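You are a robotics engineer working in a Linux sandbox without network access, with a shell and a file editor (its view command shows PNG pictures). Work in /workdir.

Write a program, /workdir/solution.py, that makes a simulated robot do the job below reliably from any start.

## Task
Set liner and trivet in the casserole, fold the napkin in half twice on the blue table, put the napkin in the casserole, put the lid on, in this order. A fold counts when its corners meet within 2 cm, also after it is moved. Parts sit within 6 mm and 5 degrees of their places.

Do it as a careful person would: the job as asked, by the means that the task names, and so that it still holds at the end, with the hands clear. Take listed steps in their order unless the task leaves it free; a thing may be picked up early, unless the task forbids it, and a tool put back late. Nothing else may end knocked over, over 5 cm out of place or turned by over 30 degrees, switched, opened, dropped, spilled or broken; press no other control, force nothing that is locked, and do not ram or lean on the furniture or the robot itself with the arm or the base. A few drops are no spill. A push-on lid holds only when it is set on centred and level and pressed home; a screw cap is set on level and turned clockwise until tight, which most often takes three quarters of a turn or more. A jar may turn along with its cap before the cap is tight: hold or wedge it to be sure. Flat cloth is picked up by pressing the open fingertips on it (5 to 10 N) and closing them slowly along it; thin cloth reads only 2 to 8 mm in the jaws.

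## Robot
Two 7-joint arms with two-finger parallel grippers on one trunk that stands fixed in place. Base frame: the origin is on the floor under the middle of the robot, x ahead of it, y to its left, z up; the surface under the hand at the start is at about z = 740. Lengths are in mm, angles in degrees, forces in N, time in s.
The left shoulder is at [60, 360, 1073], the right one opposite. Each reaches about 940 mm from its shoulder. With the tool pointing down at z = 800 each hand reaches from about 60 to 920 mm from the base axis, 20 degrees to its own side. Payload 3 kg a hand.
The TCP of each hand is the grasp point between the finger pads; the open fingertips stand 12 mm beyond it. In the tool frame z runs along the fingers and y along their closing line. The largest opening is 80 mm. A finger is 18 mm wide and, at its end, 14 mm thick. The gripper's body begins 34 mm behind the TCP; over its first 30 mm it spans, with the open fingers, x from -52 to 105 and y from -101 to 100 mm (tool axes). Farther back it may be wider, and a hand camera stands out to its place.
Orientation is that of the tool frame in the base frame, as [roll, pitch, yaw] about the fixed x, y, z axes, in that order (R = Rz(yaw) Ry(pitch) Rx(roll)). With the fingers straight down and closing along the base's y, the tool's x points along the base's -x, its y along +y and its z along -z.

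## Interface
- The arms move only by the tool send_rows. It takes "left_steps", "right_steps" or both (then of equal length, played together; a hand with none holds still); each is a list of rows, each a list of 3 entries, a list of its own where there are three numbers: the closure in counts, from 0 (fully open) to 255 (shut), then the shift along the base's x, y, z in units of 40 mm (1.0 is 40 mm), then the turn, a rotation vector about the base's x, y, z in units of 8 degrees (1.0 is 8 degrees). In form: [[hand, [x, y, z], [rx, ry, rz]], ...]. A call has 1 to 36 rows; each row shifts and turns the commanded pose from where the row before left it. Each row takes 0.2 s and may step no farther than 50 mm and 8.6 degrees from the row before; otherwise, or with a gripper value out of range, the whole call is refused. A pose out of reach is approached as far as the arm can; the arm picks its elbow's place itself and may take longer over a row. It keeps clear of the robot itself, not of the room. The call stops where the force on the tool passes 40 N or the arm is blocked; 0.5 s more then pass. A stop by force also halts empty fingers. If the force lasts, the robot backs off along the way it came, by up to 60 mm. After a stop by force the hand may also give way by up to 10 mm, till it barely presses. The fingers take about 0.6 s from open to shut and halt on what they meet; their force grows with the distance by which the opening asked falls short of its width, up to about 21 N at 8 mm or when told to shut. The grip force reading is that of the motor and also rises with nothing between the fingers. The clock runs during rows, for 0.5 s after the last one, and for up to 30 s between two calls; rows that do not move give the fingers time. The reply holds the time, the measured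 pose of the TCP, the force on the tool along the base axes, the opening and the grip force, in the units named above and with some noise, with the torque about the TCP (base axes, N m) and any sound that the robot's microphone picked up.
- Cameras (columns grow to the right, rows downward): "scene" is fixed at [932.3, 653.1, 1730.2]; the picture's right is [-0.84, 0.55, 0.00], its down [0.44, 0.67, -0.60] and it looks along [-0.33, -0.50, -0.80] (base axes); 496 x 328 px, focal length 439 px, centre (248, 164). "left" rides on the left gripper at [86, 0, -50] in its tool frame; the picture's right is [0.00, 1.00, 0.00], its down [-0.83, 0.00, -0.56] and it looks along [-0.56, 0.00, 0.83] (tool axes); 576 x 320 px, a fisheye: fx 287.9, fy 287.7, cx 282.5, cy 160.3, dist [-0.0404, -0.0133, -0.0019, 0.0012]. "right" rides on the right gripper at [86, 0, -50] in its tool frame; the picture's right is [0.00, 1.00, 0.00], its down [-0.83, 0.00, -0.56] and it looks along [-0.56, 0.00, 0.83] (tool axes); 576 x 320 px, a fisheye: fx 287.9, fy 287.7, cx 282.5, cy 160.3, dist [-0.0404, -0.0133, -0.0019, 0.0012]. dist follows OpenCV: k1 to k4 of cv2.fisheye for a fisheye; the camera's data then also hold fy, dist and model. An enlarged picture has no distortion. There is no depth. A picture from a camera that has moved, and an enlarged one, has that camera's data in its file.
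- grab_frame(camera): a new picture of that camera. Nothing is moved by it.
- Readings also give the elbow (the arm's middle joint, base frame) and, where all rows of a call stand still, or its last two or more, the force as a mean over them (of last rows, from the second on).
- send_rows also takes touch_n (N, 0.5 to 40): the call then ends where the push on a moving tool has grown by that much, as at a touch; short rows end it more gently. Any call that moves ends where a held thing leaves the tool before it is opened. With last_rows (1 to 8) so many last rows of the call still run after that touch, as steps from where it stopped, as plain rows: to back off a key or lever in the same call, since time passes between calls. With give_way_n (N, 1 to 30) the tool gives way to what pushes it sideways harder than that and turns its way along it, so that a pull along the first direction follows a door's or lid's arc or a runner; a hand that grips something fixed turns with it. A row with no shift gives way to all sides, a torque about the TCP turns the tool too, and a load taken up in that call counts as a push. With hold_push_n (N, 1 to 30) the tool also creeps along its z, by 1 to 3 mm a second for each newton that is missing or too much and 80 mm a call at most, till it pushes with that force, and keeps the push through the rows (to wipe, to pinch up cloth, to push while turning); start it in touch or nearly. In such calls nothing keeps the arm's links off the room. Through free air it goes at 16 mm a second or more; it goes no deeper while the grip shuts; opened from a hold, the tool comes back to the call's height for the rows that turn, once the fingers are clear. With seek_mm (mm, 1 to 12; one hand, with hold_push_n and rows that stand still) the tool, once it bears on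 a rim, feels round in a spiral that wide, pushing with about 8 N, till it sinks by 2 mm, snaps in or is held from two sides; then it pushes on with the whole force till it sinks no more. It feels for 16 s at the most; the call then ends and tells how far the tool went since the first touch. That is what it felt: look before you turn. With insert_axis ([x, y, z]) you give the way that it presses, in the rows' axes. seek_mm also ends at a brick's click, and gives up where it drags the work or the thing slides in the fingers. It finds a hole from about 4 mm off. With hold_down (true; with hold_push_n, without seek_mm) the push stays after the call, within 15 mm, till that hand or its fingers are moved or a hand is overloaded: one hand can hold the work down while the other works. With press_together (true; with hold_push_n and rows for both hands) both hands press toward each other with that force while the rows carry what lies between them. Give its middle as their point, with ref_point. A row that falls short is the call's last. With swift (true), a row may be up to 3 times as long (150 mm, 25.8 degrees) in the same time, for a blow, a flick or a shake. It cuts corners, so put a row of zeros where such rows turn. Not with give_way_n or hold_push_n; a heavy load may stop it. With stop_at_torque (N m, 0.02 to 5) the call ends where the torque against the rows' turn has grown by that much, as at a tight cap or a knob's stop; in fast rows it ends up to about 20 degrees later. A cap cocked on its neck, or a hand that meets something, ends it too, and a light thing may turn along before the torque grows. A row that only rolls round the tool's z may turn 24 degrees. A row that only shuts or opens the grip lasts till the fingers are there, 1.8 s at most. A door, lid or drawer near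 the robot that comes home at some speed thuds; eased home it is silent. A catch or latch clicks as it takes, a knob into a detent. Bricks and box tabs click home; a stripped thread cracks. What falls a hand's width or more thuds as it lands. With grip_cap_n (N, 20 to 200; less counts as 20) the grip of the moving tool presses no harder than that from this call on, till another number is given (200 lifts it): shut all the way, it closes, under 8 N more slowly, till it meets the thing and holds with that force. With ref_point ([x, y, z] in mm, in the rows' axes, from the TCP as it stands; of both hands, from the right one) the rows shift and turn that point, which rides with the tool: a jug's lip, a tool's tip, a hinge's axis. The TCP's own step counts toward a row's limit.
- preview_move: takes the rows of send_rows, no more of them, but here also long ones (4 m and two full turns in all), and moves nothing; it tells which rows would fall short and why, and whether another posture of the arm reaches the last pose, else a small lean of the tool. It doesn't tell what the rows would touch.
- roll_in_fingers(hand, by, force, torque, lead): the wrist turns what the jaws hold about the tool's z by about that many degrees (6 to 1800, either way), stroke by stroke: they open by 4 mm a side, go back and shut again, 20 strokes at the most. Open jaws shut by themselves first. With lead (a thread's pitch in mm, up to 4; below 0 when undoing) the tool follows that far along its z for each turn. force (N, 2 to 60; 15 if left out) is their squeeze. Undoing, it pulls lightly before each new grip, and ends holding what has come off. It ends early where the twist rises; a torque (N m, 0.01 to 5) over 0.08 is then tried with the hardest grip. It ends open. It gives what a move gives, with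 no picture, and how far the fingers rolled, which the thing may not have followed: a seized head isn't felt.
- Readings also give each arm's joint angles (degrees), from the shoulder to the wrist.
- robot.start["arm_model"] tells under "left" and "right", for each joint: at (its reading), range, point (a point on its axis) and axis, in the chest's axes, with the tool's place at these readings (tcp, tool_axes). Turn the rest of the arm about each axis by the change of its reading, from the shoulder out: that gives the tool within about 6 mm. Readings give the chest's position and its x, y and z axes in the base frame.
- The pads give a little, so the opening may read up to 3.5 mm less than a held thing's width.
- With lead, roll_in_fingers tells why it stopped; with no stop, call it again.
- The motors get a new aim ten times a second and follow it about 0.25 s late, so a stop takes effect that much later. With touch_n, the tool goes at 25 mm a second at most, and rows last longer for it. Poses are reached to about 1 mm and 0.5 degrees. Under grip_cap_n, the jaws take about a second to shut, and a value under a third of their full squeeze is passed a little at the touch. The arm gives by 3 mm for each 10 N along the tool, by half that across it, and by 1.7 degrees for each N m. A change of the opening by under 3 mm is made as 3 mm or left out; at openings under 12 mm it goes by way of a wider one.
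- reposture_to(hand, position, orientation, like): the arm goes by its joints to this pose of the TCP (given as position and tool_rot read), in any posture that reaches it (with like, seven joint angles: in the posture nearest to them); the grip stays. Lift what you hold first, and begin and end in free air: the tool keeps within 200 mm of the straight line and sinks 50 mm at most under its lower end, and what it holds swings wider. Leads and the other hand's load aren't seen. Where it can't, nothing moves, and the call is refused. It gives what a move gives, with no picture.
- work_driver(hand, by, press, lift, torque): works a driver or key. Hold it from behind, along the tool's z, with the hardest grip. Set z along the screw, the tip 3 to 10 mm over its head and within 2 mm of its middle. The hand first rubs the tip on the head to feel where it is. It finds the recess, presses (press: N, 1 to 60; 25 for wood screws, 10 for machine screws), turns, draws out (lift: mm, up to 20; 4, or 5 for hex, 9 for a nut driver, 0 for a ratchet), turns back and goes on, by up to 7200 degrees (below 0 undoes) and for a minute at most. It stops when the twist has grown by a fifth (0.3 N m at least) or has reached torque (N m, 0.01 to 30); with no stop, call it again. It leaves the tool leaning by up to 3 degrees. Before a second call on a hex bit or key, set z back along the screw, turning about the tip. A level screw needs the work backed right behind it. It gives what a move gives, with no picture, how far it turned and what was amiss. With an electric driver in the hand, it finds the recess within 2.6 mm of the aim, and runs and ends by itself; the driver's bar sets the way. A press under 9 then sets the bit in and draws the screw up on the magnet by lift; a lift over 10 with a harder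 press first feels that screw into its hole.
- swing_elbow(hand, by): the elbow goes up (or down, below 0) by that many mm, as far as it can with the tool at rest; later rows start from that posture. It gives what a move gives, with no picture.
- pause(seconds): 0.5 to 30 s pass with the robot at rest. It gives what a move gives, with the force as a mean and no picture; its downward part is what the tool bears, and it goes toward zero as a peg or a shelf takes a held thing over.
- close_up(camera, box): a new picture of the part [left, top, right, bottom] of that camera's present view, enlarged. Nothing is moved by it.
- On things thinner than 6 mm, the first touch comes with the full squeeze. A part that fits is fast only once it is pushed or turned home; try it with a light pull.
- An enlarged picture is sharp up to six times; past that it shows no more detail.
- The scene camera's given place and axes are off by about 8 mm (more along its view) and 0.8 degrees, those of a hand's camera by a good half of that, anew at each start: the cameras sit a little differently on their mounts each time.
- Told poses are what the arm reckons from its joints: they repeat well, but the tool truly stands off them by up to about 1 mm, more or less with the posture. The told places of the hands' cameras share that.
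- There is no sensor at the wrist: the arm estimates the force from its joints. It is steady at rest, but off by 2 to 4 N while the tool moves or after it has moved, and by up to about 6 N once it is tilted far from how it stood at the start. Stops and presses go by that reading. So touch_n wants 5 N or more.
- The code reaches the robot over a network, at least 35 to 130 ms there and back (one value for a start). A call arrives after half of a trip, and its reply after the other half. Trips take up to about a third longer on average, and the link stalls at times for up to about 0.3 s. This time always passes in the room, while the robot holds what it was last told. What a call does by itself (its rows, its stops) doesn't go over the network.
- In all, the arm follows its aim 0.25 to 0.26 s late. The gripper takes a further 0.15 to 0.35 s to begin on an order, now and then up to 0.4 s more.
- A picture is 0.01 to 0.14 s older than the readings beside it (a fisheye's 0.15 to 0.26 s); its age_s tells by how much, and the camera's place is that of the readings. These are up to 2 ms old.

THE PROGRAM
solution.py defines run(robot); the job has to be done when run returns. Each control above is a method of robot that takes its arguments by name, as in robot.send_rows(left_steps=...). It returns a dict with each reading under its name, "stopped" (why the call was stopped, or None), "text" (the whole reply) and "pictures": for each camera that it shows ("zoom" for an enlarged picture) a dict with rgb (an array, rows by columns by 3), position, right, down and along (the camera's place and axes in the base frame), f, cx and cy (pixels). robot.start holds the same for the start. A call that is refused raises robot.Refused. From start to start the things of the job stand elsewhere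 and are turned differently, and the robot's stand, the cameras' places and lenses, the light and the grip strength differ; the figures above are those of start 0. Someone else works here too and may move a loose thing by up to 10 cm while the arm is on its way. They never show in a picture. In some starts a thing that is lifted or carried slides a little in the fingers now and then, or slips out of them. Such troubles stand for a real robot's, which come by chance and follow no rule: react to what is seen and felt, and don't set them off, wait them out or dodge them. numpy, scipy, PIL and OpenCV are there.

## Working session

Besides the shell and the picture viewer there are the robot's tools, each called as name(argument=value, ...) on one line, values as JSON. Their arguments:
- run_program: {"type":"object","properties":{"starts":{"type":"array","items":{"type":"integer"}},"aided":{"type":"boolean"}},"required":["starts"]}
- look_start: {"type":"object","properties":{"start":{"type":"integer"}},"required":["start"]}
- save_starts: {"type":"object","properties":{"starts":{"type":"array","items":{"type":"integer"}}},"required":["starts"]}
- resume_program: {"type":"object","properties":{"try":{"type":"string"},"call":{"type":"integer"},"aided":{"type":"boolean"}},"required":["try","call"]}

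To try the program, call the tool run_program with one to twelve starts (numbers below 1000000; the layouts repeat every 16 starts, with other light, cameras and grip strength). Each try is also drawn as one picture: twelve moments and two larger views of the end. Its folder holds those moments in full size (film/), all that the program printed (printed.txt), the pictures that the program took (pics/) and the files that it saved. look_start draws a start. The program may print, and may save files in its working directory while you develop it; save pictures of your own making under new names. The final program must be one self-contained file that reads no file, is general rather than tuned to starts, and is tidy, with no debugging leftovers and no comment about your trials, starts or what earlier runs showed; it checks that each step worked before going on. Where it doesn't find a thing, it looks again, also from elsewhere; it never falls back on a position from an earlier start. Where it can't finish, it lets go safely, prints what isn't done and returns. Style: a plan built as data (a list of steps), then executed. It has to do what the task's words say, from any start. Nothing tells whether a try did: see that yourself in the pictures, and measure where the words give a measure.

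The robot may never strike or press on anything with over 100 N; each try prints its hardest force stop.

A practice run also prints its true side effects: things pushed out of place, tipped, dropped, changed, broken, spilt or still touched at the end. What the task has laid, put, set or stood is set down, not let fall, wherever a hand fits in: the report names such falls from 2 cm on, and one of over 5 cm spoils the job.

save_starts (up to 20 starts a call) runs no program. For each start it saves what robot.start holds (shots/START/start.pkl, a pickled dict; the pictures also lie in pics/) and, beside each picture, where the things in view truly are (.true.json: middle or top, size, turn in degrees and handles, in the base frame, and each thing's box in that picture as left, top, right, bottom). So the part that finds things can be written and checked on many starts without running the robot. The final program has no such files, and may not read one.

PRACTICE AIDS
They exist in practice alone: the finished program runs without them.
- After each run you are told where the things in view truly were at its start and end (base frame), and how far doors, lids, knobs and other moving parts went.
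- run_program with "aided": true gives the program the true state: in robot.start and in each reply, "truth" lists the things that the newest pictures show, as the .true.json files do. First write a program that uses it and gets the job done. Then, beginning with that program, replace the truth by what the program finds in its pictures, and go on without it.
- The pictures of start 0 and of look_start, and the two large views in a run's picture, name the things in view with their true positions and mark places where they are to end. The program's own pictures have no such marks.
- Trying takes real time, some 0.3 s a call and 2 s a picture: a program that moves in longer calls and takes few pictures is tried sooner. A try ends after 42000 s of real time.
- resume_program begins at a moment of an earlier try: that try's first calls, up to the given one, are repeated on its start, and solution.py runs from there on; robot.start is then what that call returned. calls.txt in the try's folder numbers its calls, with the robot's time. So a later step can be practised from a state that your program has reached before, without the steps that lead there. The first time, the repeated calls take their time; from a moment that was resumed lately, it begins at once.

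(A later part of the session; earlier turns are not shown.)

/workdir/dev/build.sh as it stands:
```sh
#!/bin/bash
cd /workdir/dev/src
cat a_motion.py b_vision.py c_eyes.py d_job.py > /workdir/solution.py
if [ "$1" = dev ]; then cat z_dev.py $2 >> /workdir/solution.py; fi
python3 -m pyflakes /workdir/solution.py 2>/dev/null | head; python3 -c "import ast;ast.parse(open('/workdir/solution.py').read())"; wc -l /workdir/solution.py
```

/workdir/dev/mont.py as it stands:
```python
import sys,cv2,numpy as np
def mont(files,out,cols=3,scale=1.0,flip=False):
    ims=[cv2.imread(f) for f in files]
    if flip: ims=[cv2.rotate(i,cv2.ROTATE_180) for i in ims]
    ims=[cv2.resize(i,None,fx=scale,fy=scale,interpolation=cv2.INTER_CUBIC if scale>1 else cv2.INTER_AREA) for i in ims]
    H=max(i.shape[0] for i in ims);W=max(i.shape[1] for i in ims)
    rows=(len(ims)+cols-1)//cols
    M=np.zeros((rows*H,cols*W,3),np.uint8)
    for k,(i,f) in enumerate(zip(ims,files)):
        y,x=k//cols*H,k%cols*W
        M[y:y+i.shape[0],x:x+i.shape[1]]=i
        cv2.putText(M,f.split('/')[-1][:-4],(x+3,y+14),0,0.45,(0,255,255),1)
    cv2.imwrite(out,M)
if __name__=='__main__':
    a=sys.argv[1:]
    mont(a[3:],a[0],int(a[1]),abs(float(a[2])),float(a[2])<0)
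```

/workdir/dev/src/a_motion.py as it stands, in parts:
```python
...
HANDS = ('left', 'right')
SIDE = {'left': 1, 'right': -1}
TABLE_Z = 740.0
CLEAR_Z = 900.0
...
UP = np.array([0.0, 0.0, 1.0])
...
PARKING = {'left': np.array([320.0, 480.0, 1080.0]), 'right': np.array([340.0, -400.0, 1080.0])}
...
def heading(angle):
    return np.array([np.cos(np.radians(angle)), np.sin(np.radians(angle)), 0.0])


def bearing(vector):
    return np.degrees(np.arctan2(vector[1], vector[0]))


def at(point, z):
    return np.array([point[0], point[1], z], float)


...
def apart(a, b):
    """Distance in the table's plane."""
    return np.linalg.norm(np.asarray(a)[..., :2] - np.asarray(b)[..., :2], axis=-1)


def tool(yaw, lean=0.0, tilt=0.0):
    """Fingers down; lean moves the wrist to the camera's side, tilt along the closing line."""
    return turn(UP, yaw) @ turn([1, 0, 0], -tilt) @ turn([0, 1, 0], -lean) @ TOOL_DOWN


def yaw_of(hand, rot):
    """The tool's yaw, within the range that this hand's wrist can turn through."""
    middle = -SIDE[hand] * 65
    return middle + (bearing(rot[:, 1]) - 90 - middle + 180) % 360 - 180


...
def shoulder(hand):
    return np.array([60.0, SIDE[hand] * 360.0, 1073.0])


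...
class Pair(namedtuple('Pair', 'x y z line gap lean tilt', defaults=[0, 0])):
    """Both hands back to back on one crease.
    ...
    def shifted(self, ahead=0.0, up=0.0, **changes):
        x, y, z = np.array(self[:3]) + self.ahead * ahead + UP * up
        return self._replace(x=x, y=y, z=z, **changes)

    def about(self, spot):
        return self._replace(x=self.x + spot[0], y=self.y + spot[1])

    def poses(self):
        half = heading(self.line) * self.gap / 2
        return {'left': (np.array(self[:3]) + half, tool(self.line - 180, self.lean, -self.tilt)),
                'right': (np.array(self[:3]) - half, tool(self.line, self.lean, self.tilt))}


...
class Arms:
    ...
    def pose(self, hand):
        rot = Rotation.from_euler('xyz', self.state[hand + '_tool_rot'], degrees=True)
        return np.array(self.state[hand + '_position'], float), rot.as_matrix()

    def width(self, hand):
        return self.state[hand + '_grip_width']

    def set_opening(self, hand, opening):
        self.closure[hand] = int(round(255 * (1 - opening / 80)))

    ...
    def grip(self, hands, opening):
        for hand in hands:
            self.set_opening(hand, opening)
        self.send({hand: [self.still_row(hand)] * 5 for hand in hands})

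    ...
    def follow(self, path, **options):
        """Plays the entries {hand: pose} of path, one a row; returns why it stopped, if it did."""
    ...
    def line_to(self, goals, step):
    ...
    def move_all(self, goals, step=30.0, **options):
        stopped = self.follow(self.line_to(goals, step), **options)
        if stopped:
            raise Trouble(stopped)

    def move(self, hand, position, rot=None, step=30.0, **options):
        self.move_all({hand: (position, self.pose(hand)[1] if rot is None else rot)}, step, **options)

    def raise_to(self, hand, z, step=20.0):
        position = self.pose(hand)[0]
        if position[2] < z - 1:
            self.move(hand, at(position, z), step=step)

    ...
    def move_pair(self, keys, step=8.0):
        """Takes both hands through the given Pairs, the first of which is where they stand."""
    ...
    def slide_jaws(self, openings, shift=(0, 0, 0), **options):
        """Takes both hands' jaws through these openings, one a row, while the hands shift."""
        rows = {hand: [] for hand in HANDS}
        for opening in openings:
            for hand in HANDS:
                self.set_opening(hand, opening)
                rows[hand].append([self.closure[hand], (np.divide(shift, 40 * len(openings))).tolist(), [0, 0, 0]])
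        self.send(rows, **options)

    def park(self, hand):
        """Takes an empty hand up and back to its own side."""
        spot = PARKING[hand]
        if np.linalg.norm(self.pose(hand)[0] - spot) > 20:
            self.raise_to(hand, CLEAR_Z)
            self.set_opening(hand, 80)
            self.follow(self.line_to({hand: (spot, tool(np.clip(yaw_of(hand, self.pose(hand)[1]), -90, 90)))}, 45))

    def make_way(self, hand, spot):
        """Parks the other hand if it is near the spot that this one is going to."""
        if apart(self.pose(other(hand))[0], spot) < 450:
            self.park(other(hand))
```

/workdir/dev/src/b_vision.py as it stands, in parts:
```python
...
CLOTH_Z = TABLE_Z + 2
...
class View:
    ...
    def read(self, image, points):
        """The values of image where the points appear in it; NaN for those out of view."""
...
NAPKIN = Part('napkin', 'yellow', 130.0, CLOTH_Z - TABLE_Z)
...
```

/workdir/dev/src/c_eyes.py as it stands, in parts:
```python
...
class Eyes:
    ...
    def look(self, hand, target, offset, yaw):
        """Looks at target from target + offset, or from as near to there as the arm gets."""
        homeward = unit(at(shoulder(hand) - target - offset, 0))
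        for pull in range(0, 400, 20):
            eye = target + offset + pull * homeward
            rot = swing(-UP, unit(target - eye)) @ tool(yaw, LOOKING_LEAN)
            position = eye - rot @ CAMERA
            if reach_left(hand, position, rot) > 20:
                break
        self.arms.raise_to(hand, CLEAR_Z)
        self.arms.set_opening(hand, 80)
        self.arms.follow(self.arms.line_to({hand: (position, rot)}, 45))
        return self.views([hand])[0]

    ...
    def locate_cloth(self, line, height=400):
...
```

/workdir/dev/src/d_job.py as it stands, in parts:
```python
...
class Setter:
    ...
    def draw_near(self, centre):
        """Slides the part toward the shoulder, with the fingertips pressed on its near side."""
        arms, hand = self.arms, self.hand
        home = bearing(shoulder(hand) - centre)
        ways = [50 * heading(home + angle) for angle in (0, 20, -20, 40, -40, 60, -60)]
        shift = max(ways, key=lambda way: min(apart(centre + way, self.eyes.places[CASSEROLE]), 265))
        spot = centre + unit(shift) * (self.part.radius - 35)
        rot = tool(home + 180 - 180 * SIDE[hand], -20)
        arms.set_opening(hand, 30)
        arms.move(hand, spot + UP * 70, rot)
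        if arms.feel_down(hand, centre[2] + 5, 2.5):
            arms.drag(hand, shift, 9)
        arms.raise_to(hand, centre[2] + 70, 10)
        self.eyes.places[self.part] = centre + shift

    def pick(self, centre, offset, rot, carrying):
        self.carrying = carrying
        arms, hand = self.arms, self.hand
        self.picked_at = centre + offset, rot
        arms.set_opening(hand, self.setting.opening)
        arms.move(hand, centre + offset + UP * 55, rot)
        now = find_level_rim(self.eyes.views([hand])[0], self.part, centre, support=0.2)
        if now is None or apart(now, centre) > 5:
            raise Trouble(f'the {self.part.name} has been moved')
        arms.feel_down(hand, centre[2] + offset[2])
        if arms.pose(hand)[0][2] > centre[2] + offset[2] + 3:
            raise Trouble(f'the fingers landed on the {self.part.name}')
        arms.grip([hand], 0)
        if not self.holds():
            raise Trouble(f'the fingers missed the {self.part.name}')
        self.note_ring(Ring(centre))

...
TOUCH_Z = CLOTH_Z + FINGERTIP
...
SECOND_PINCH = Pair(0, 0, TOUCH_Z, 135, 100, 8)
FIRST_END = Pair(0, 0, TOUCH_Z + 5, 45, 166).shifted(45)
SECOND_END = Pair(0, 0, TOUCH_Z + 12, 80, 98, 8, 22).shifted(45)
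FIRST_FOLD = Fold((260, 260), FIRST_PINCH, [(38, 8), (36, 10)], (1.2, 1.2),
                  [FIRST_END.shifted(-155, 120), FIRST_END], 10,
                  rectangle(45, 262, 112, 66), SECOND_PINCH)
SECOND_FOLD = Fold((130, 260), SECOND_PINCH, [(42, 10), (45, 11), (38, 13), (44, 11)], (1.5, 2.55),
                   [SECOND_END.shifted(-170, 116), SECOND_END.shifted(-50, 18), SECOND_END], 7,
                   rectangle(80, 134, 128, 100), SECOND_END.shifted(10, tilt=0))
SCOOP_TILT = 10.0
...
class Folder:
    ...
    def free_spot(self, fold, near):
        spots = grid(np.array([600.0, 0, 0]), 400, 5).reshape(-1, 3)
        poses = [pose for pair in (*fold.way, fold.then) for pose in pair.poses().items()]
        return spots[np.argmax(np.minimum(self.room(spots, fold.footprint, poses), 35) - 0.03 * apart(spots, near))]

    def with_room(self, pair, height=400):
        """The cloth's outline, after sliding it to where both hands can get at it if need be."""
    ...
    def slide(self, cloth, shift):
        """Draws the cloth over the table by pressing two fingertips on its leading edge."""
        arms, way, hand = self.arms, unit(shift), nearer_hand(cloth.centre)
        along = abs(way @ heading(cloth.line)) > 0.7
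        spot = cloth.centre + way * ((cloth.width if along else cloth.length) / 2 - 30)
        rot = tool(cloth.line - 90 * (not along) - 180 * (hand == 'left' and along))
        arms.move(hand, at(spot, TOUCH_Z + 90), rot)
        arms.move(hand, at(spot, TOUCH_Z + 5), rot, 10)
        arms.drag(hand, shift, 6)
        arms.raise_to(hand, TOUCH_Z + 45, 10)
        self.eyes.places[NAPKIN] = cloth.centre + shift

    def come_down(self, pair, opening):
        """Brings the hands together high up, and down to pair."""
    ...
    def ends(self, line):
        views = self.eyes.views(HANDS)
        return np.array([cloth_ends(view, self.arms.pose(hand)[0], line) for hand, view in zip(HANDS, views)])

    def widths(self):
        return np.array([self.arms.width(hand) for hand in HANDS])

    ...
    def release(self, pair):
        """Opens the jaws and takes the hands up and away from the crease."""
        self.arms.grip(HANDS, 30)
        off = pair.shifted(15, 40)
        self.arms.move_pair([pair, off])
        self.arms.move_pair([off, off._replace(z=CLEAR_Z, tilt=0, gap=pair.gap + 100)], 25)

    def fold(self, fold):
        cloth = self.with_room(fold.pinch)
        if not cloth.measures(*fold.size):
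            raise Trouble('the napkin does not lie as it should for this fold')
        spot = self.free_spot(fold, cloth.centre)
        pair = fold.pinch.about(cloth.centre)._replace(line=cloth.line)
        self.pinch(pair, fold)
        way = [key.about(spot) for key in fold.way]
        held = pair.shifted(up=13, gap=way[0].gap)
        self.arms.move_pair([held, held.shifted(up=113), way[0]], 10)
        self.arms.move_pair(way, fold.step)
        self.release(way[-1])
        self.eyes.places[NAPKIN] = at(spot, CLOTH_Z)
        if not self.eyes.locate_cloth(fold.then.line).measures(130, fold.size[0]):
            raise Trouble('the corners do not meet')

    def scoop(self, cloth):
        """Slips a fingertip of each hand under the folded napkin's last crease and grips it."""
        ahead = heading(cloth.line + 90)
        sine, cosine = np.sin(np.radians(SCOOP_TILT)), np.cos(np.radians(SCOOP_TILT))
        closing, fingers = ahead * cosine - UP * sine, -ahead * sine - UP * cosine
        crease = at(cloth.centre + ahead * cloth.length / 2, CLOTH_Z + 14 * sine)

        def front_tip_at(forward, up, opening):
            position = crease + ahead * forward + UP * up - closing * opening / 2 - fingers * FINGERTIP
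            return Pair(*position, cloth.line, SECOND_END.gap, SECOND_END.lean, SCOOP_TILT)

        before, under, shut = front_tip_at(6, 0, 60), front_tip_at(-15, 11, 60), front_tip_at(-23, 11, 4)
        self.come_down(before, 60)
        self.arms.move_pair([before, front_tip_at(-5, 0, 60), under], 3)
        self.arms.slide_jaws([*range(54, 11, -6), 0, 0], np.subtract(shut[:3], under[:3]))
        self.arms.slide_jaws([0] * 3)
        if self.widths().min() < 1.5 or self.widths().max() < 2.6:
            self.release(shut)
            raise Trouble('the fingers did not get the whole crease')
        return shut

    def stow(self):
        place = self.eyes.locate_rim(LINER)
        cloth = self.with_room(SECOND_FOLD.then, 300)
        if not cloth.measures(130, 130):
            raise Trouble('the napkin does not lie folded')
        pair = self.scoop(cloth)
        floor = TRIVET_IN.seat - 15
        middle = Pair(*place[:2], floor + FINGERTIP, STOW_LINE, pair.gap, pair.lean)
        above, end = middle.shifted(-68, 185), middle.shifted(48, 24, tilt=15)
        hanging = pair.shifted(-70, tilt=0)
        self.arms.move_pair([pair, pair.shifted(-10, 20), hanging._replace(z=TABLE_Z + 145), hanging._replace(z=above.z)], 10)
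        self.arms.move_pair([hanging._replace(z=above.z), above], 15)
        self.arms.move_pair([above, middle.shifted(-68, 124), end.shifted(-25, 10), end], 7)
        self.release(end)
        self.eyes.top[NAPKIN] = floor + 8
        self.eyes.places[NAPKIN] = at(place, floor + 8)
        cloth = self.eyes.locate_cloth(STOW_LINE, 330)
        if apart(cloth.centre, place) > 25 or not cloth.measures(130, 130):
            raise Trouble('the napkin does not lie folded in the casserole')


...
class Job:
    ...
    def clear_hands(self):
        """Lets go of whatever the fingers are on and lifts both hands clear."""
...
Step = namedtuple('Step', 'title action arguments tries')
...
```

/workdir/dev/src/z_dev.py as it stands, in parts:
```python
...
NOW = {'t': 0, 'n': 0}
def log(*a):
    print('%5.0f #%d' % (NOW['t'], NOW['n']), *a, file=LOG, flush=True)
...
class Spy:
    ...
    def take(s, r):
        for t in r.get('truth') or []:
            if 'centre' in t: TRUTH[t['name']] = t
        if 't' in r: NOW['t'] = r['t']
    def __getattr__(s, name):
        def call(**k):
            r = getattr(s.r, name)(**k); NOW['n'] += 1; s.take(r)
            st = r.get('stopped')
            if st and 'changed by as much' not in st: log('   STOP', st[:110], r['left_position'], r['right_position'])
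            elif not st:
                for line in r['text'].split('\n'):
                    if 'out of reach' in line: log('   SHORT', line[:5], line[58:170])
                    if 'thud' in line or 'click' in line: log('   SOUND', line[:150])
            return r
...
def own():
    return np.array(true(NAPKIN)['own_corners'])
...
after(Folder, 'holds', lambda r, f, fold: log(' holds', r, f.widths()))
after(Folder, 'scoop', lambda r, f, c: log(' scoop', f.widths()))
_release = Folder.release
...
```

```bash
cd /workdir/dev/src; python3 - <<'E'
def sub(f,a,b):
    s=open(f).read(); assert s.count(a)==1,(f,a,s.count(a)); open(f,'w').write(s.replace(a,b))
f='a_motion.py'
sub(f,'''    def raise_to(''','''    def travel(self, hand, position, rot, opening):
        """Takes an empty hand up and through free air to a pose, into a posture with the elbow up."""
        self.raise_to(hand, CLEAR_Z)
        if abs(self.width(hand) - opening) > 3:
            self.grip([hand], opening)
        slew = -SIDE[hand] * bearing(position - shoulder(hand))
        try:
            self.state = self.robot.reposture_to(
                hand=hand, position=position.tolist(),
                orientation=Rotation.from_matrix(rot).as_euler('xyz', degrees=True).tolist(),
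                like=[slew, 15, 0, 100, 0, 65, slew + SIDE[hand] * yaw_of(hand, rot)])
        except self.robot.Refused:
            self.follow(self.line_to({hand: (position, rot)}, 45))

    def raise_to(''')
s=open(f).read()
a=s.index('    def park('); b=s.index('    def make_way')
s=s[:a]+'''    def park(self, hand):
        if np.linalg.norm(self.pose(hand)[0] - PARKING[hand]) > 20:
            self.travel(hand, PARKING[hand], tool(0), 80)

'''+s[b:]
open(f,'w').write(s)
sub('c_eyes.py','''        self.arms.raise_to(hand, CLEAR_Z)
        self.arms.set_opening(hand, 80)
        self.arms.follow(self.arms.line_to({hand: (position, rot)}, 45))
''','''        self.arms.travel(hand, position, rot, 80)
''')
f='d_job.py'
sub(f,'''        arms.set_opening(hand, 30)
        arms.move(hand, spot + UP * 70, rot)
''','''        arms.travel(hand, at(spot, CLEAR_Z), rot, 30)
        arms.move(hand, spot + UP * 50)
''')
sub(f,'''        arms.set_opening(hand, self.setting.opening)
        arms.move(hand, centre + offset + UP * 55, rot)
''','''        arms.travel(hand, at(centre + offset, CLEAR_Z), rot, self.setting.opening)
        arms.move(hand, centre + offset + UP * 55, rot)
''')
sub(f,'''centre, support=0.2)
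        if now is None or apart(now, centre) > 5:''','''centre, support=0.15)
        if now is None or apart(now, centre) > 8:''')
sub(f,'''        arms.move(hand, at(spot, TOUCH_Z + 90), rot)
        arms.move(hand, at(spot, TOUCH_Z + 5), rot, 10)
''','''        arms.travel(hand, at(spot, CLEAR_Z), rot, 80)
        arms.move(hand, at(spot, TOUCH_Z + 5), rot, 12)
''')
sub(f,'''        for hand in HANDS:
            self.arms.set_opening(hand, opening)
        wide = pair._replace(gap=max(pair.gap, 210), z=TABLE_Z + 140)
        closer = pair._replace(gap=max(pair.gap, 150), z=TABLE_Z + 95)
        self.arms.move_all(wide.poses())
''','''        wide = pair._replace(gap=260, z=CLEAR_Z)
        closer = pair._replace(gap=max(pair.gap, 150), z=TABLE_Z + 95)
        for hand in sorted(HANDS, key=lambda hand: apart(self.arms.pose(hand)[0], pair)):
            self.arms.travel(hand, *wide.poses()[hand], opening)
''')
sub(f,'''    def scoop(self, cloth):
        """Slips a fingertip of each hand under the folded napkin's last crease and grips it."""
''','''    def scoop(self, cloth, fold):
        """Slips a fingertip of each hand under the crease that this fold made and grips it."""
''')
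sub(f,"return Pair(*position, cloth.line, SECOND_END.gap, SECOND_END.lean, SCOOP_TILT)","return Pair(*position, cloth.line, fold.way[-1].gap, fold.way[-1].lean, SCOOP_TILT)")
sub(f,"        if self.widths().min() < 1.5 or self.widths().max() < 2.6:\n","        if np.any(self.widths() < fold.thickness[0] ) or self.widths().max() < fold.thickness[1]:\n")
sub(f,"pair = self.scoop(cloth)","pair = self.scoop(cloth, SECOND_FOLD)")
sub(f,'''        way = [key.about(spot) for key in fold.way]
        held = pair.shifted(up=13, gap=way[0].gap)
        self.arms.move_pair([held, held.shifted(up=113), way[0]], 10)
        self.arms.move_pair(way, fold.step)
        self.release(way[-1])
        self.eyes.places[NAPKIN] = at(spot, CLOTH_Z)
        if not''','''        held = pair.shifted(up=13, gap=fold.way[0].gap)
        self.lay([held, held.shifted(up=113)], fold, spot)
        if not''')
sub(f,'''    def fold(self, fold):
        cloth =''','''    def lay(self, lift, fold, spot):
        """Lifts the gripped crease by way of the given Pairs and lays the cloth down at spot."""
        way = [key.about(spot) for key in fold.way]
        self.arms.move_pair([*lift, way[0]], 10)
        self.arms.move_pair(way, fold.step)
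        self.release(way[-1])
        self.eyes.places[NAPKIN] = at(spot, CLOTH_Z)

    def lay_again(self):
        """Lets the once folded napkin hang from its crease and lays it down smooth."""
        cloth = self.eyes.locate_cloth(FIRST_END.line)
        pair = self.scoop(cloth, FIRST_FOLD)
        hanging = pair.shifted(-70, tilt=0)._replace(z=TABLE_Z + 145)
        self.lay([pair, pair.shifted(-10, 20), hanging], FIRST_FOLD, self.free_spot(FIRST_FOLD, cloth.centre))

    def fold(self, fold):
        cloth =''')
s=open('z_dev.py').read()
s=s.replace("lambda r, f, c: log(' scoop'","lambda r, f, *c: log(' scoop'")
s=s.replace("""            r = getattr(s.r, name)(**k); NOW['n'] += 1; s.take(r)
""","""            t0 = NOW['t']
            try: r = getattr(s.r, name)(**k)
            except s.Refused as e:
                log('   REFUSED', name, k.get('hand'), np.round(k.get('position', 0)), str(e)[:150]); raise
            NOW['n'] += 1; s.take(r)
            if name == 'reposture_to': log('   posture', k['hand'], np.round(k['position']), np.round(r[k['hand'] + '_joint angles']), np.round(r[k['hand'] + '_elbow']), 'dt %.1f' % (r['t'] - t0))
""")
open('z_dev.py','w').write(s)
E
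cat > y_pinch.py <<'E'
GEO = [(100, 8, 0), (100, 8, 3), (110, 0, 0), (110, 0, 5), (90, 14, 2)]
def trial(job, n):
    f, arms, eyes = job.folder, job.arms, job.eyes
    if not hasattr(job, 'rng'): job.rng = np.random.default_rng(int(abs(arms.robot.start['left_position'][0] * 1000 + arms.robot.start['right_position'][1] * 10)) + SEED)
    rng = job.rng
    mode, w, push, g = rng.choice(['direct', 'unload']), rng.choice([38, 43, 48]), rng.choice([7, 11]), rng.integers(5)
    gap, lean, off = GEO[g]
    cloth = f.with_room(SECOND_PINCH)
    pair = Pair(*(cloth.centre + heading(cloth.line) * off)[:2], TOUCH_Z, cloth.line, gap, lean)
    f.come_down(pair.shifted(up=6), w)
    b = f.ends(pair.line); C0 = own(); e = heading(pair.line + 90)
    def drawn():
        d = ((C0 - own()) @ e * np.sign((C0 - cloth.centre) @ e)).round().astype(int); return d[[0, 1, 3, 2]].tolist()
    arms.slide_jaws([w] * 8, hold_push_n=push)
    if mode == 'direct':
        arms.slide_jaws([*np.arange(w - 4, 12, -4), 0, 0, 0], hold_push_n=push)
    else:
        arms.slide_jaws([*np.linspace(w, 13, (w - 13) // 4 + 1)[1:], 13, 13], hold_push_n=push)
        arms.slide_jaws([13] * 2, UP * (2 + 0.3 * push)); arms.slide_jaws([0] * 4)
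    v = (b - f.ends(pair.line)).ravel().round().astype(int).tolist(); d1, w1 = drawn(), f.widths().tolist()
    up = 18 - (4 if mode == 'unload' else 0)
    arms.slide_jaws([0] * 4, UP * up)
    v2 = (b - f.ends(pair.line)).ravel().round().astype(int).tolist(); d2, w2 = drawn(), f.widths().tolist()
    log('TRIAL', repr(dict(n=n, mode=str(mode), w=int(w), push=int(push), g=int(g), v=v, d1=d1, w1=w1, v2=v2, d2=d2, w2=w2, own=((C0 - cloth.centre) @ np.array([heading(cloth.line), e]).T).round().astype(int).tolist())))
    if n == LAST:
        held = pair.shifted(up=15)
        f.lay([held, held.shifted(up=111)], SECOND_FOLD, f.free_spot(SECOND_FOLD, cloth.centre)); eyes.locate_cloth(80); return
    arms.slide_jaws([0] * 3, UP * -13)
    arms.slide_jaws([0] * 6, hold_push_n=7)
    arms.slide_jaws(np.arange(14, 80, 4), hold_push_n=7)
    arms.slide_jaws([78] * 2, UP * 8)
    job.clear_hands()
def again(job): job.folder.lay_again()
SEED, LAST = 0, 4
PLAN = PLAN[:3] + [PLAN[5]]
for n in range(LAST + 1):
    PLAN += [Step('trial', trial, (n,), 1)] + [Step('again', again, (), 2)] * (n < LAST)
E
../build.sh dev y_pinch.py; cd /workdir; python3 -c "import solution" ; rm -f log.txt
```

```text
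1222 /workdir/solution.py
```

run_program(starts=[0,1,2,3,8,9,10,11,12,13,14,15], aided=true)

```text
start 0: the program ran to its end; ended at 297 s after 173 calls; force stops 0; side effects: none; picture: runs/030_start0/film.png
truly, at the start (base frame, mm): casserole middle [498.0, -149.0, 768.0], turned -96.0 degrees; steel liner middle [669.0, -461.0, 767.0], turned -122.0 degrees; steel trivet middle [554.0, 423.0, 750.0], turned 29.0 degrees; napkin middle [500.0, 133.0, 741.0], its own corners [[367.0, 257.0, 741.0], [380.0, -2.0, 742.0], [632.0, 8.0, 743.0], [626.0, 267.0, 742.0]], 100% lying open; blue table top [700.0, 0.0, 740.0], turned -90.0 degrees; casserole top [498.0, -149.0, 756.0], turned -96.0 degrees; casserole lid middle [856.0, 51.0, 763.0], turned -134.0 degrees
truly, at the end (base frame, mm): casserole middle [498.0, -149.0, 768.0], turned -96.0 degrees; steel liner middle [669.0, -461.0, 767.0], turned -122.0 degrees; steel trivet middle [554.0, 423.0, 750.0], turned 29.0 degrees; napkin middle [512.0, 166.0, 742.0], its own corners [[643.0, 216.0, 741.0], [467.0, 36.0, 741.0], [475.0, 30.0, 743.0], [645.0, 216.0, 743.0]], 51% lying open; blue table top [700.0, 0.0, 740.0], turned -90.0 degrees; casserole top [498.0, -149.0, 756.0], turned -96.0 degrees; casserole lid middle [856.0, 51.0, 763.0], turned -134.0 degrees
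again: the fingers did not get the whole crease
again: the fingers did not get the whole crease
Not done: again; trial; again; trial; again; trial; again; trial

start 1: the program ran to its end; ended at 284 s after 155 calls; force stops 0; side effects: none; picture: runs/030_start1/film.png
truly, at the start (base frame, mm): casserole middle [540.0, -216.0, 768.0], turned -106.0 degrees; steel liner middle [477.0, -517.0, 767.0], turned -87.0 degrees; steel trivet middle [647.0, 396.0, 750.0], turned 77.0 degrees; napkin middle [520.0, 88.0, 741.0], its own corners [[384.0, 208.0, 741.0], [405.0, -50.0, 743.0], [656.0, -33.0, 743.0], [642.0, 225.0, 742.0]], 100% lying open; blue table top [700.0, -50.0, 740.0], turned -90.0 degrees; casserole top [540.0, -216.0, 756.0], turned -106.0 degrees; casserole lid middle [857.0, 0.0, 763.0], turned 103.0 degrees
truly, at the end (base frame, mm): casserole middle [540.0, -216.0, 768.0], turned -106.0 degrees; steel liner middle [477.0, -517.0, 767.0], turned -87.0 degrees; steel trivet middle [647.0, 396.0, 750.0], turned 77.0 degrees; napkin middle [526.0, 104.0, 741.0], its own corners [[661.0, 147.0, 741.0], [474.0, -26.0, 741.0], [476.0, -28.0, 743.0], [662.0, 145.0, 743.0]], 51% lying open; blue table top [700.0, -50.0, 740.0], turned -90.0 degrees; casserole top [540.0, -216.0, 756.0], turned -106.0 degrees; casserole lid middle [857.0, 0.0, 763.0], turned 103.0 degrees
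again: the fingers did not get the whole crease
again: the fingers did not get the whole crease
Not done: again; trial; again; trial; again; trial; again; trial

start 2: the program ran to its end; ended at 268 s after 145 calls; force stops 0; side effects: none; picture: runs/030_start2/film.png
truly, at the start (base frame, mm): casserole middle [496.0, -159.0, 768.0], turned -91.0 degrees; steel liner middle [523.0, -466.0, 767.0], turned -34.0 degrees; steel trivet middle [578.0, 430.0, 750.0], turned -170.0 degrees; napkin middle [520.0, 138.0, 741.0], its own corners [[384.0, 258.0, 741.0], [405.0, 0.0, 743.0], [656.0, 17.0, 743.0], [642.0, 275.0, 742.0]], 100% lying open; blue table top [700.0, 0.0, 740.0], turned -90.0 degrees; casserole top [496.0, -159.0, 756.0], turned -91.0 degrees; casserole lid middle [844.0, 65.0, 763.0], turned 87.0 degrees
truly, at the end (base frame, mm): casserole middle [496.0, -159.0, 768.0], turned -91.0 degrees; steel liner middle [523.0, -466.0, 767.0], turned -34.0 degrees; steel trivet middle [578.0, 430.0, 750.0], turned -170.0 degrees; napkin middle [514.0, 158.0, 742.0], its own corners [[648.0, 190.0, 741.0], [449.0, 31.0, 741.0], [459.0, 27.0, 742.0], [651.0, 194.0, 743.0]], 51% lying open; blue table top [700.0, 0.0, 740.0], turned -90.0 degrees; casserole top [496.0, -159.0, 756.0], turned -91.0 degrees; casserole lid middle [844.0, 65.0, 763.0], turned 87.0 degrees
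again: the fingers did not get the whole crease
again: the fingers did not get the whole crease
Not done: again; trial; again; trial; again; trial; again; trial

start 3: the program ran to its end; ended at 634 s after 328 calls; force stops 0; side effects: none; picture: runs/030_start3/film.png
truly, at the start (base frame, mm): casserole middle [482.0, -195.0, 768.0], turned -89.0 degrees; steel liner middle [469.0, -516.0, 767.0], turned 132.0 degrees; steel trivet middle [603.0, 375.0, 750.0], turned 15.0 degrees; napkin middle [520.0, 88.0, 741.0], its own corners [[384.0, 208.0, 741.0], [405.0, -50.0, 743.0], [656.0, -33.0, 743.0], [642.0, 225.0, 742.0]], 100% lying open; blue table top [700.0, -50.0, 740.0], turned -90.0 degrees; casserole top [482.0, -195.0, 756.0], turned -89.0 degrees; casserole lid middle [850.0, -39.0, 763.0], turned 21.0 degrees
truly, at the end (base frame, mm): casserole middle [482.0, -195.0, 768.0], turned -89.0 degrees; steel liner middle [469.0, -516.0, 767.0], turned 132.0 degrees; steel trivet middle [603.0, 375.0, 750.0], turned 15.0 degrees; napkin middle [540.0, 146.0, 744.0], its own corners [[611.0, 94.0, 741.0], [611.0, 101.0, 741.0], [588.0, 77.0, 741.0], [567.0, 55.0, 741.0]], 30% lying open; blue table top [700.0, -50.0, 740.0], turned -90.0 degrees; casserole top [482.0, -195.0, 756.0], turned -89.0 degrees; casserole lid middle [850.0, -39.0, 763.0], turned 21.0 degrees
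again: the fingers did not get the whole crease
Done.

start 8: the program ran to its end; ended at 292 s after 176 calls; force stops 0; side effects: none; picture: runs/030_start8/film.png
truly, at the start (base frame, mm): casserole middle [494.0, -245.0, 768.0], turned -91.0 degrees; steel liner middle [493.0, -565.0, 767.0], turned -121.0 degrees; steel trivet middle [643.0, 386.0, 750.0], turned 94.0 degrees; napkin middle [482.0, 34.0, 741.0], its own corners [[349.0, 157.0, 741.0], [363.0, -101.0, 742.0], [615.0, -90.0, 743.0], [607.0, 168.0, 742.0]], 100% lying open; blue table top [700.0, -100.0, 740.0], turned -90.0 degrees; casserole top [494.0, -245.0, 756.0], turned -91.0 degrees; casserole lid middle [822.0, 41.0, 763.0], turned 1.0 degrees
truly, at the end (base frame, mm): casserole middle [494.0, -245.0, 768.0], turned -91.0 degrees; steel liner middle [493.0, -565.0, 767.0], turned -121.0 degrees; steel trivet middle [643.0, 386.0, 750.0], turned 94.0 degrees; napkin middle [496.0, 60.0, 741.0], its own corners [[632.0, 100.0, 741.0], [442.0, -68.0, 741.0], [444.0, -71.0, 743.0], [633.0, 97.0, 743.0]], 51% lying open; blue table top [700.0, -100.0, 740.0], turned -90.0 degrees; casserole top [494.0, -245.0, 756.0], turned -91.0 degrees; casserole lid middle [822.0, 41.0, 763.0], turned 1.0 degrees
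again: the fingers did not get the whole crease
again: the fingers did not get the whole crease
Not done: again; trial; again; trial; again; trial; again; trial

start 9: the program ran to its end; ended at 269 s after 153 calls; force stops 0; side effects: none; picture: runs/030_start9/film.png
truly, at the start (base frame, mm): casserole middle [550.0, -176.0, 768.0], turned 177.0 degrees; steel liner middle [523.0, -487.0, 767.0], turned -179.0 degrees; steel trivet middle [671.0, 473.0, 750.0], turned 165.0 degrees; napkin middle [570.0, 138.0, 741.0], its own corners [[434.0, 258.0, 741.0], [455.0, 0.0, 743.0], [706.0, 17.0, 743.0], [692.0, 275.0, 742.0]], 100% lying open; blue table top [750.0, 0.0, 740.0], turned -90.0 degrees; casserole top [550.0, -176.0, 756.0], turned 177.0 degrees; casserole lid middle [912.0, -101.0, 763.0], turned 67.0 degrees
truly, at the end (base frame, mm): casserole middle [550.0, -176.0, 768.0], turned 177.0 degrees; steel liner middle [523.0, -487.0, 767.0], turned -179.0 degrees; steel trivet middle [671.0, 473.0, 750.0], turned 165.0 degrees; napkin middle [568.0, 144.0, 742.0], its own corners [[700.0, 188.0, 741.0], [513.0, 15.0, 741.0], [523.0, 11.0, 742.0], [699.0, 187.0, 743.0]], 49% lying open; blue table top [750.0, 0.0, 740.0], turned -90.0 degrees; casserole top [550.0, -176.0, 756.0], turned 177.0 degrees; casserole lid middle [912.0, -101.0, 763.0], turned 67.0 degrees
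again: the fingers did not get the whole crease
again: the fingers did not get the whole crease
Not done: again; trial; again; trial; again; trial; again; trial

start 10: the program ran to its end; ended at 292 s after 172 calls; force stops 0; side effects: none; picture: runs/030_start10/film.png
truly, at the start (base frame, mm): casserole middle [542.0, -234.0, 768.0], turned -91.0 degrees; steel liner middle [536.0, -524.0, 767.0], turned 17.0 degrees; steel trivet middle [589.0, 376.0, 750.0], turned 124.0 degrees; napkin middle [559.0, 81.0, 741.0], its own corners [[430.0, 209.0, 741.0], [436.0, -50.0, 742.0], [688.0, -47.0, 743.0], [688.0, 211.0, 742.0]], 100% lying open; blue table top [750.0, -50.0, 740.0], turned -90.0 degrees; casserole top [542.0, -234.0, 756.0], turned -91.0 degrees; casserole lid middle [897.0, -172.0, 763.0], turned 137.0 degrees
truly, at the end (base frame, mm): casserole middle [542.0, -234.0, 768.0], turned -91.0 degrees; steel liner middle [536.0, -524.0, 767.0], turned 17.0 degrees; steel trivet middle [589.0, 376.0, 750.0], turned 124.0 degrees; napkin middle [560.0, 74.0, 742.0], its own corners [[689.0, 132.0, 741.0], [516.0, -59.0, 741.0], [528.0, -64.0, 743.0], [690.0, 132.0, 743.0]], 51% lying open; blue table top [750.0, -50.0, 740.0], turned -90.0 degrees; casserole top [542.0, -234.0, 756.0], turned -91.0 degrees; casserole lid middle [897.0, -172.0, 763.0], turned 137.0 degrees
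again: the fingers did not get the whole crease
again: the fingers did not get the whole crease
Not done: again; trial; again; trial; again; trial; again; trial

start 11: the program ran to its end; ended at 278 s after 160 calls; force stops 0; side effects: none; picture: runs/030_start11/film.png
truly, at the start (base frame, mm): casserole middle [508.0, -188.0, 768.0], turned -93.0 degrees; steel liner middle [588.0, -511.0, 767.0], turned -61.0 degrees; steel trivet middle [541.0, 359.0, 750.0], turned 6.0 degrees; napkin middle [487.0, 113.0, 741.0], its own corners [[347.0, 228.0, 741.0], [376.0, -29.0, 742.0], [627.0, -3.0, 743.0], [604.0, 254.0, 742.0]], 100% lying open; blue table top [700.0, -50.0, 740.0], turned -90.0 degrees; casserole top [508.0, -188.0, 756.0], turned -93.0 degrees; casserole lid middle [828.0, -72.0, 763.0], turned -113.0 degrees
truly, at the end (base frame, mm): casserole middle [508.0, -188.0, 768.0], turned -93.0 degrees; steel liner middle [588.0, -511.0, 767.0], turned -61.0 degrees; steel trivet middle [541.0, 365.0, 750.0], turned 5.0 degrees; napkin middle [484.0, 145.0, 741.0], its own corners [[345.0, 262.0, 741.0], [372.0, 4.0, 742.0], [623.0, 29.0, 743.0], [590.0, 275.0, 741.0]], 98% lying open; blue table top [700.0, -50.0, 740.0], turned -90.0 degrees; casserole top [508.0, -188.0, 756.0], turned -93.0 degrees; casserole lid middle [828.0, -72.0, 763.0], turned -113.0 degrees
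fold the napkin in half: the napkin has been moved
fold the napkin in half: the napkin has been moved
fold the napkin in half: the napkin has been moved
fold the napkin in half: the napkin has been moved
fold the napkin in half: the napkin has been moved
fold the napkin in half: the napkin has been moved
Not done: fold the napkin in half; trial; again; trial; again; trial; again; trial; again; trial

start 12: the program ran to its end; ended at 265 s after 152 calls; force stops 0; side effects: none; picture: runs/030_start12/film.png
truly, at the start (base frame, mm): casserole middle [582.0, -53.0, 768.0], turned -93.0 degrees; steel liner middle [595.0, -346.0, 767.0], turned -103.0 degrees; steel trivet middle [665.0, 528.0, 750.0], turned 135.0 degrees; napkin middle [494.0, 243.0, 741.0], its own corners [[365.0, 370.0, 741.0], [371.0, 112.0, 742.0], [623.0, 115.0, 743.0], [623.0, 373.0, 742.0]], 100% lying open; blue table top [700.0, 100.0, 740.0], turned -90.0 degrees; casserole top [582.0, -53.0, 756.0], turned -93.0 degrees; casserole lid middle [894.0, 166.0, 763.0], turned 124.0 degrees
truly, at the end (base frame, mm): casserole middle [582.0, -53.0, 768.0], turned -93.0 degrees; steel liner middle [595.0, -346.0, 767.0], turned -103.0 degrees; steel trivet middle [665.0, 528.0, 750.0], turned 135.0 degrees; napkin middle [493.0, 244.0, 741.0], its own corners [[624.0, 296.0, 741.0], [447.0, 111.0, 741.0], [455.0, 109.0, 743.0], [626.0, 296.0, 743.0]], 51% lying open; blue table top [700.0, 100.0, 740.0], turned -90.0 degrees; casserole top [582.0, -53.0, 756.0], turned -93.0 degrees; casserole lid middle [894.0, 166.0, 763.0], turned 124.0 degrees
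again: the fingers did not get the whole crease
again: the fingers did not get the whole crease
Not done: again; trial; again; trial; again; trial; again; trial

start 13: the program ran to its end; ended at 705 s after 358 calls; force stops 0; side effects: none; picture: runs/030_start13/film.png
truly, at the start (base frame, mm): casserole middle [542.0, -111.0, 768.0], turned -93.0 degrees; steel liner middle [550.0, -445.0, 767.0], turned -87.0 degrees; steel trivet middle [540.0, 488.0, 750.0], turned -117.0 degrees; napkin middle [482.0, 177.0, 741.0], its own corners [[342.0, 292.0, 741.0], [372.0, 35.0, 741.0], [622.0, 61.0, 743.0], [599.0, 318.0, 742.0]], 100% lying open; blue table top [700.0, 50.0, 740.0], turned -90.0 degrees; casserole top [542.0, -111.0, 756.0], turned -93.0 degrees; casserole lid middle [855.0, 178.0, 763.0], turned 23.0 degrees
truly, at the end (base frame, mm): casserole middle [542.0, -111.0, 768.0], turned -93.0 degrees; steel liner middle [550.0, -445.0, 767.0], turned -87.0 degrees; steel trivet middle [540.0, 488.0, 750.0], turned -117.0 degrees; napkin middle [522.0, 205.0, 749.0], its own corners [[614.0, 182.0, 741.0], [544.0, 190.0, 741.0], [543.0, 140.0, 741.0], [567.0, 126.0, 741.0]], 28% lying open; blue table top [700.0, 50.0, 740.0], turned -90.0 degrees; casserole top [542.0, -111.0, 756.0], turned -93.0 degrees; casserole lid middle [855.0, 178.0, 763.0], turned 23.0 degrees
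fold the napkin in half: the pinch did not gather all layers evenly
again: the fingers did not get the whole crease
Done.

start 14: the program ran to its end; ended at 310 s after 174 calls; force stops 0; side effects: none; picture: runs/030_start14/film.png
truly, at the start (base frame, mm): casserole middle [563.0, -42.0, 768.0], turned -86.0 degrees; steel liner middle [593.0, -367.0, 767.0], turned 60.0 degrees; steel trivet middle [511.0, 587.0, 750.0], turned 79.0 degrees; napkin middle [545.0, 233.0, 741.0], its own corners [[408.0, 352.0, 741.0], [431.0, 94.0, 742.0], [682.0, 113.0, 743.0], [666.0, 371.0, 742.0]], 100% lying open; blue table top [750.0, 100.0, 740.0], turned -90.0 degrees; casserole top [563.0, -42.0, 756.0], turned -86.0 degrees; casserole lid middle [882.0, 107.0, 763.0], turned -92.0 degrees
truly, at the end (base frame, mm): casserole middle [563.0, -42.0, 768.0], turned -86.0 degrees; steel liner middle [593.0, -367.0, 767.0], turned 60.0 degrees; steel trivet middle [511.0, 587.0, 750.0], turned 79.0 degrees; napkin middle [521.0, 254.0, 742.0], its own corners [[656.0, 295.0, 741.0], [463.0, 124.0, 741.0], [466.0, 124.0, 744.0], [657.0, 294.0, 743.0]], 51% lying open; blue table top [750.0, 100.0, 740.0], turned -90.0 degrees; casserole top [563.0, -42.0, 756.0], turned -86.0 degrees; casserole lid middle [882.0, 107.0, 763.0], turned -92.0 degrees
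again: the fingers did not get the whole crease
again: the fingers did not get the whole crease
Not done: again; trial; again; trial; again; trial; again; trial

start 15: the program ran to its end; ended at 260 s after 148 calls; force stops 0; side effects: none; picture: runs/030_start15/film.png
truly, at the start (base frame, mm): casserole middle [499.0, -134.0, 768.0], turned 11.0 degrees; steel liner middle [487.0, -423.0, 767.0], turned 179.0 degrees; steel trivet middle [630.0, 499.0, 750.0], turned 116.0 degrees; napkin middle [520.0, 188.0, 741.0], its own corners [[384.0, 308.0, 741.0], [405.0, 50.0, 743.0], [656.0, 67.0, 743.0], [642.0, 325.0, 742.0]], 100% lying open; blue table top [700.0, 50.0, 740.0], turned -90.0 degrees; casserole top [499.0, -134.0, 756.0], turned 11.0 degrees; casserole lid middle [850.0, 70.0, 763.0], turned 177.0 degrees
truly, at the end (base frame, mm): casserole middle [499.0, -134.0, 768.0], turned 11.0 degrees; steel liner middle [487.0, -423.0, 767.0], turned 179.0 degrees; steel trivet middle [630.0, 499.0, 750.0], turned 116.0 degrees; napkin middle [523.0, 194.0, 741.0], its own corners [[657.0, 237.0, 741.0], [483.0, 65.0, 741.0], [473.0, 59.0, 744.0], [657.0, 237.0, 743.0]], 52% lying open; blue table top [700.0, 50.0, 740.0], turned -90.0 degrees; casserole top [499.0, -134.0, 756.0], turned 11.0 degrees; casserole lid middle [850.0, 70.0, 763.0], turned 177.0 degrees
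again: the fingers did not get the whole crease
again: the fingers did not get the whole crease
Not done: again; trial; again; trial; again; trial; again; trial
```

```bash
cd /workdir; cat > dev/tr.py <<'E'
import glob,sys,re
def trials(runs):
    for r in runs:
        for f in sorted(glob.glob(f'/workdir/runs/{r}_start*/log.txt'),key=lambda f:int(re.findall(r'start(\d+)',f)[0])):
            for l in open(f):
                if 'TRIAL' in l: yield re.findall(r'start(\d+)',f)[0],eval(l.split('TRIAL')[1])
if __name__=='__main__':
    for s,t in trials(sys.argv[1:]):
        print(s,*[str(v).replace(' ','') for k,v in t.items() if k not in('v','v2','own')])
E
python3 dev/tr.py 030; grep -h scoop runs/030_start*/log.txt | sed 's/.*scoop//' | tr -d '\n'; echo; grep -h -E "REFUSED|STOP|SHORT" runs/030_start*/log.txt | cut -c12-170 | head -12; grep posture runs/030_start12/log.txt | sed 's/.*posture//; s/\. / /g' | tr -s ' ' | sed -n '1,24p'
```

```text
0 0 direct 48 11 1 [16,20,18,23] [2.6,2.9] [15,19,19,19] [2.6,2.9]
1 0 unload 38 7 1 [17,17,16,18] [3.6,2.2] [16,17,16,18] [3.6,2.2]
2 0 direct 38 7 2 [6,8,17,18] [4.8,2.0] [6,6,17,15] [4.4,2.0]
3 0 direct 43 7 2 [6,11,16,21] [3.0,2.2] [6,9,14,18] [2.6,1.9]
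3 1 direct 48 7 0 [12,21,18,21] [7.8,10.0] [12,19,21,20] [6.7,9.6]
3 2 unload 48 11 0 [18,17,18,19] [8.9,10.4] [22,16,22,19] [8.9,10.4]
3 3 direct 43 11 4 [19,20,20,20] [3.0,5.5] [24,18,26,18] [2.6,3.0]
3 4 direct 48 11 4 [16,23,17,22] [2.6,10.0] [20,13,20,12] [2.2,10.0]
8 0 unload 48 7 1 [16,15,15,14] [3.2,4.1] [18,14,18,14] [3.2,4.1]
9 0 direct 48 7 1 [20,25,21,31] [2.4,1.9] [18,22,20,31] [2.4,1.9]
10 0 unload 48 7 1 [16,15,16,14] [3.8,3.5] [18,17,18,17] [3.8,3.5]
12 0 unload 43 11 3 [13,17,17,20] [1.7,2.0] [11,12,15,15] [1.7,1.7]
13 0 direct 38 7 0 [6,9,16,20] [2.6,2.0] [8,7,17,17] [2.6,2.0]
13 1 unload 48 11 0 [18,20,21,21] [9.0,9.5] [18,16,23,18] [9.0,9.5]
13 2 direct 48 11 1 [16,20,16,19] [6.2,10.3] [16,12,21,13] [2.2,10.1]
13 3 direct 48 11 3 [14,21,16,20] [2.2,10.3] [16,11,20,11] [2.2,10.1]
13 4 direct 38 11 2 [13,18,14,18] [2.2,5.3] [9,10,13,13] [2.0,2.0]
14 0 direct 48 11 0 [21,23,21,25] [2.6,3.2] [21,16,21,18] [2.6,3.1]
15 0 direct 38 7 4 [16,20,17,21] [5.5,2.2] [16,18,17,17] [2.0,2.2]
 [1.8 1.8] [1.8 1.8] [1.8 1.8] [1.8 1.8] [1.9 1.9] [1.5 1.9] [1.5 1.9] [1.9 1.9]
   SHORT left  row 4 (row 4: the arm would meet the other arm; short by 4.0 mm and 0.0 degrees)
   SHORT left  row 3 (row 3: the arm would meet the other arm; short by 5.0 mm and 0.0 degrees)
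   SHORT left  row 1 (row 1: the arm would meet the other arm; short by 6.0 mm and 0.0 degrees)
   SHORT left  row 1 (row 1: the arm would meet the other arm; short by 6.0 mm and 0.0 degrees)
  REFUSED reposture_to right [ 369.  217. 1061.] it found no way there; nothing moved
   SHORT right  row 5 (row 5: the arm would meet the other arm; short by 5.0 mm and 0.0 degrees)
   STOP stopped in row 5 (left hand): the arm was blocked (arm near the other arm); the commanded pose is now the meas [557.9, 349.0, 844.6] [424.2, 226.6, 844
   SHORT left  row 6 (row 6: the arm would meet the other arm; short by 5.0 mm and 0.0 degrees)
   SHORT left  row 4 (row 4: the arm would meet the other arm; short by 5.0 mm and 0.0 degrees)
 left [ 624 330 1106.] [ 1 20 2 83 1 103 3.] [ 247 353 1341.] dt 2.6
 right [ 624 -330 1106.] [ 2 20 0 83 1 103 3.] [ 247 -352 1340.] dt 2.5
 left [ 739 149 1131.] [11 36 7 58 4 91 15.] [ 305 303 1281.] dt 1.9
 left [ 497 181 1058.] [ 33 -4 -2 125 -24 75 -50.] [ 111 330 1394.] dt 3.2
 left [ 540 370 1098.] [ -0 4 -1 106 -0 96 -1.] [ 167 362 1382.] dt 2.0
 left [ 540 240 1008.] [ 7 10 5 112 5 84 11.] [ 197 336 1369.] dt 1.9
 left [ 381 187 1058.] [ 58 -21 -18 140 -25 82 -35.] [ 60 406 1396.] dt 3.1
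 left [ 433 361 1098.] [ 18 -49 -18 163 -30 41 -148.] [-110 442 1340.] dt 3.4
 left [433 231 998.] [ 57 -35 -39 162 -64 38 -101.] [ 34 496 1369.] dt 1.9
 left [ 486 186 1058.] [ 40 -6 -8 127 -25 75 -49.] [ 104 339 1396.] dt 2.3
 left [ 320 480 1080.] [-24 -50 -0 160 -0 70 -25.] [-114 281 1338.] dt 2.6
 right [ 538 100 1100.] [ 30 36 14 62 10 100 42.] [ 268 -218 1281.] dt 1.9
 right [ 522 204 1015.] [36 46 15 59 10 86 44.] [ 275 -174 1234.] dt 1.2
 right [ 359 239 1070.] [ 69 33 -4 69 -7 92 -18.] [ 151 -136 1292.] dt 2.3
 right [ 442 121 1098.] [ 63 5 -6 112 -30 55 -97.] [ 118 -265 1380.] dt 2.7
 right [442 251 998.] [ 78 32 -18 90 -20 53 -96.] [ 134 -137 1300.] dt 1.7
 right [ 340 -400 1080.] [ -8 -51 -0 160 -0 71 -8.] [-133 -335 1335.] dt 3.5
 left [ 495 188 1058.] [ 38 -5 -7 126 -25 75 -50.] [ 109 335 1395.] dt 3.3
 left [494 340 900.] [ 25 -2 -23 150 -1 32 -86.] [ 135 360 1391.] dt 1.8
 left [ 495 213 1058.] [ 39 -7 -11 128 -26 74 -51.] [ 101 347 1397.] dt 1.8
 left [495 395 900.] [ 4 -1 -8 149 0 32 -94.] [ 136 367 1390.] dt 2.0
 right [496 135 900.] [ 36 31 14 101 -9 48 -36.] [ 236 -206 1301.] dt 3.3
 right [ 340 -400 1080.] [ -8 -51 -0 160 -0 71 -8.] [-134 -334 1334.] dt 3.0
 left [ 533 227 1058.] [ 31 6 -11 111 -10 88 -23.] [ 167 315 1378.] dt 3.9
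```

```bash
cd /workdir; grep -E "cloth|slid" runs/030_start11/log.txt | tail -5 | cut -c1-150; ls runs/030_start11/pics/*.png | tail -6 | xargs -n1 basename | tr '\n' ' '; python3 dev/mont.py dev/m.png 3 0.8 $(ls runs/030_start11/pics/*.png | tail -3) $(ls runs/030_start8/film/*.png | tail -3)
```

```text
  126 #82  cloth [483. 143.] line 95.3 250x248 box [-128.  131. -129.  126.] own [[131,126],[-128,123],[-127,-129],[121,-119]] S 363 top 18.0
  158 #98  cloth [483. 143.] line 95.5 250x248 box [-128.  131. -129.  126.] own [[131,126],[-128,123],[-127,-129],[121,-119]] S 363 top 18.0
  188 #114  cloth [483. 143.] line 95.4 251x248 box [-128.  132. -129.  126.] own [[132,126],[-128,123],[-127,-129],[121,-119]] S 363 top 18.0
  217 #130  cloth [483. 143.] line 95.4 251x249 box [-128.  131. -129.  126.] own [[131,126],[-128,124],[-127,-129],[121,-119]] S 363 top 18.0
  250 #146  cloth [483. 143.] line 95.4 251x249 box [-128.  132. -129.  126.] own [[132,126],[-128,123],[-126,-129],[122,-119]] S 363 top 18.0
157_left.png 166_left.png 167_right.png 176_left.png 185_left.png 186_right.png 
```

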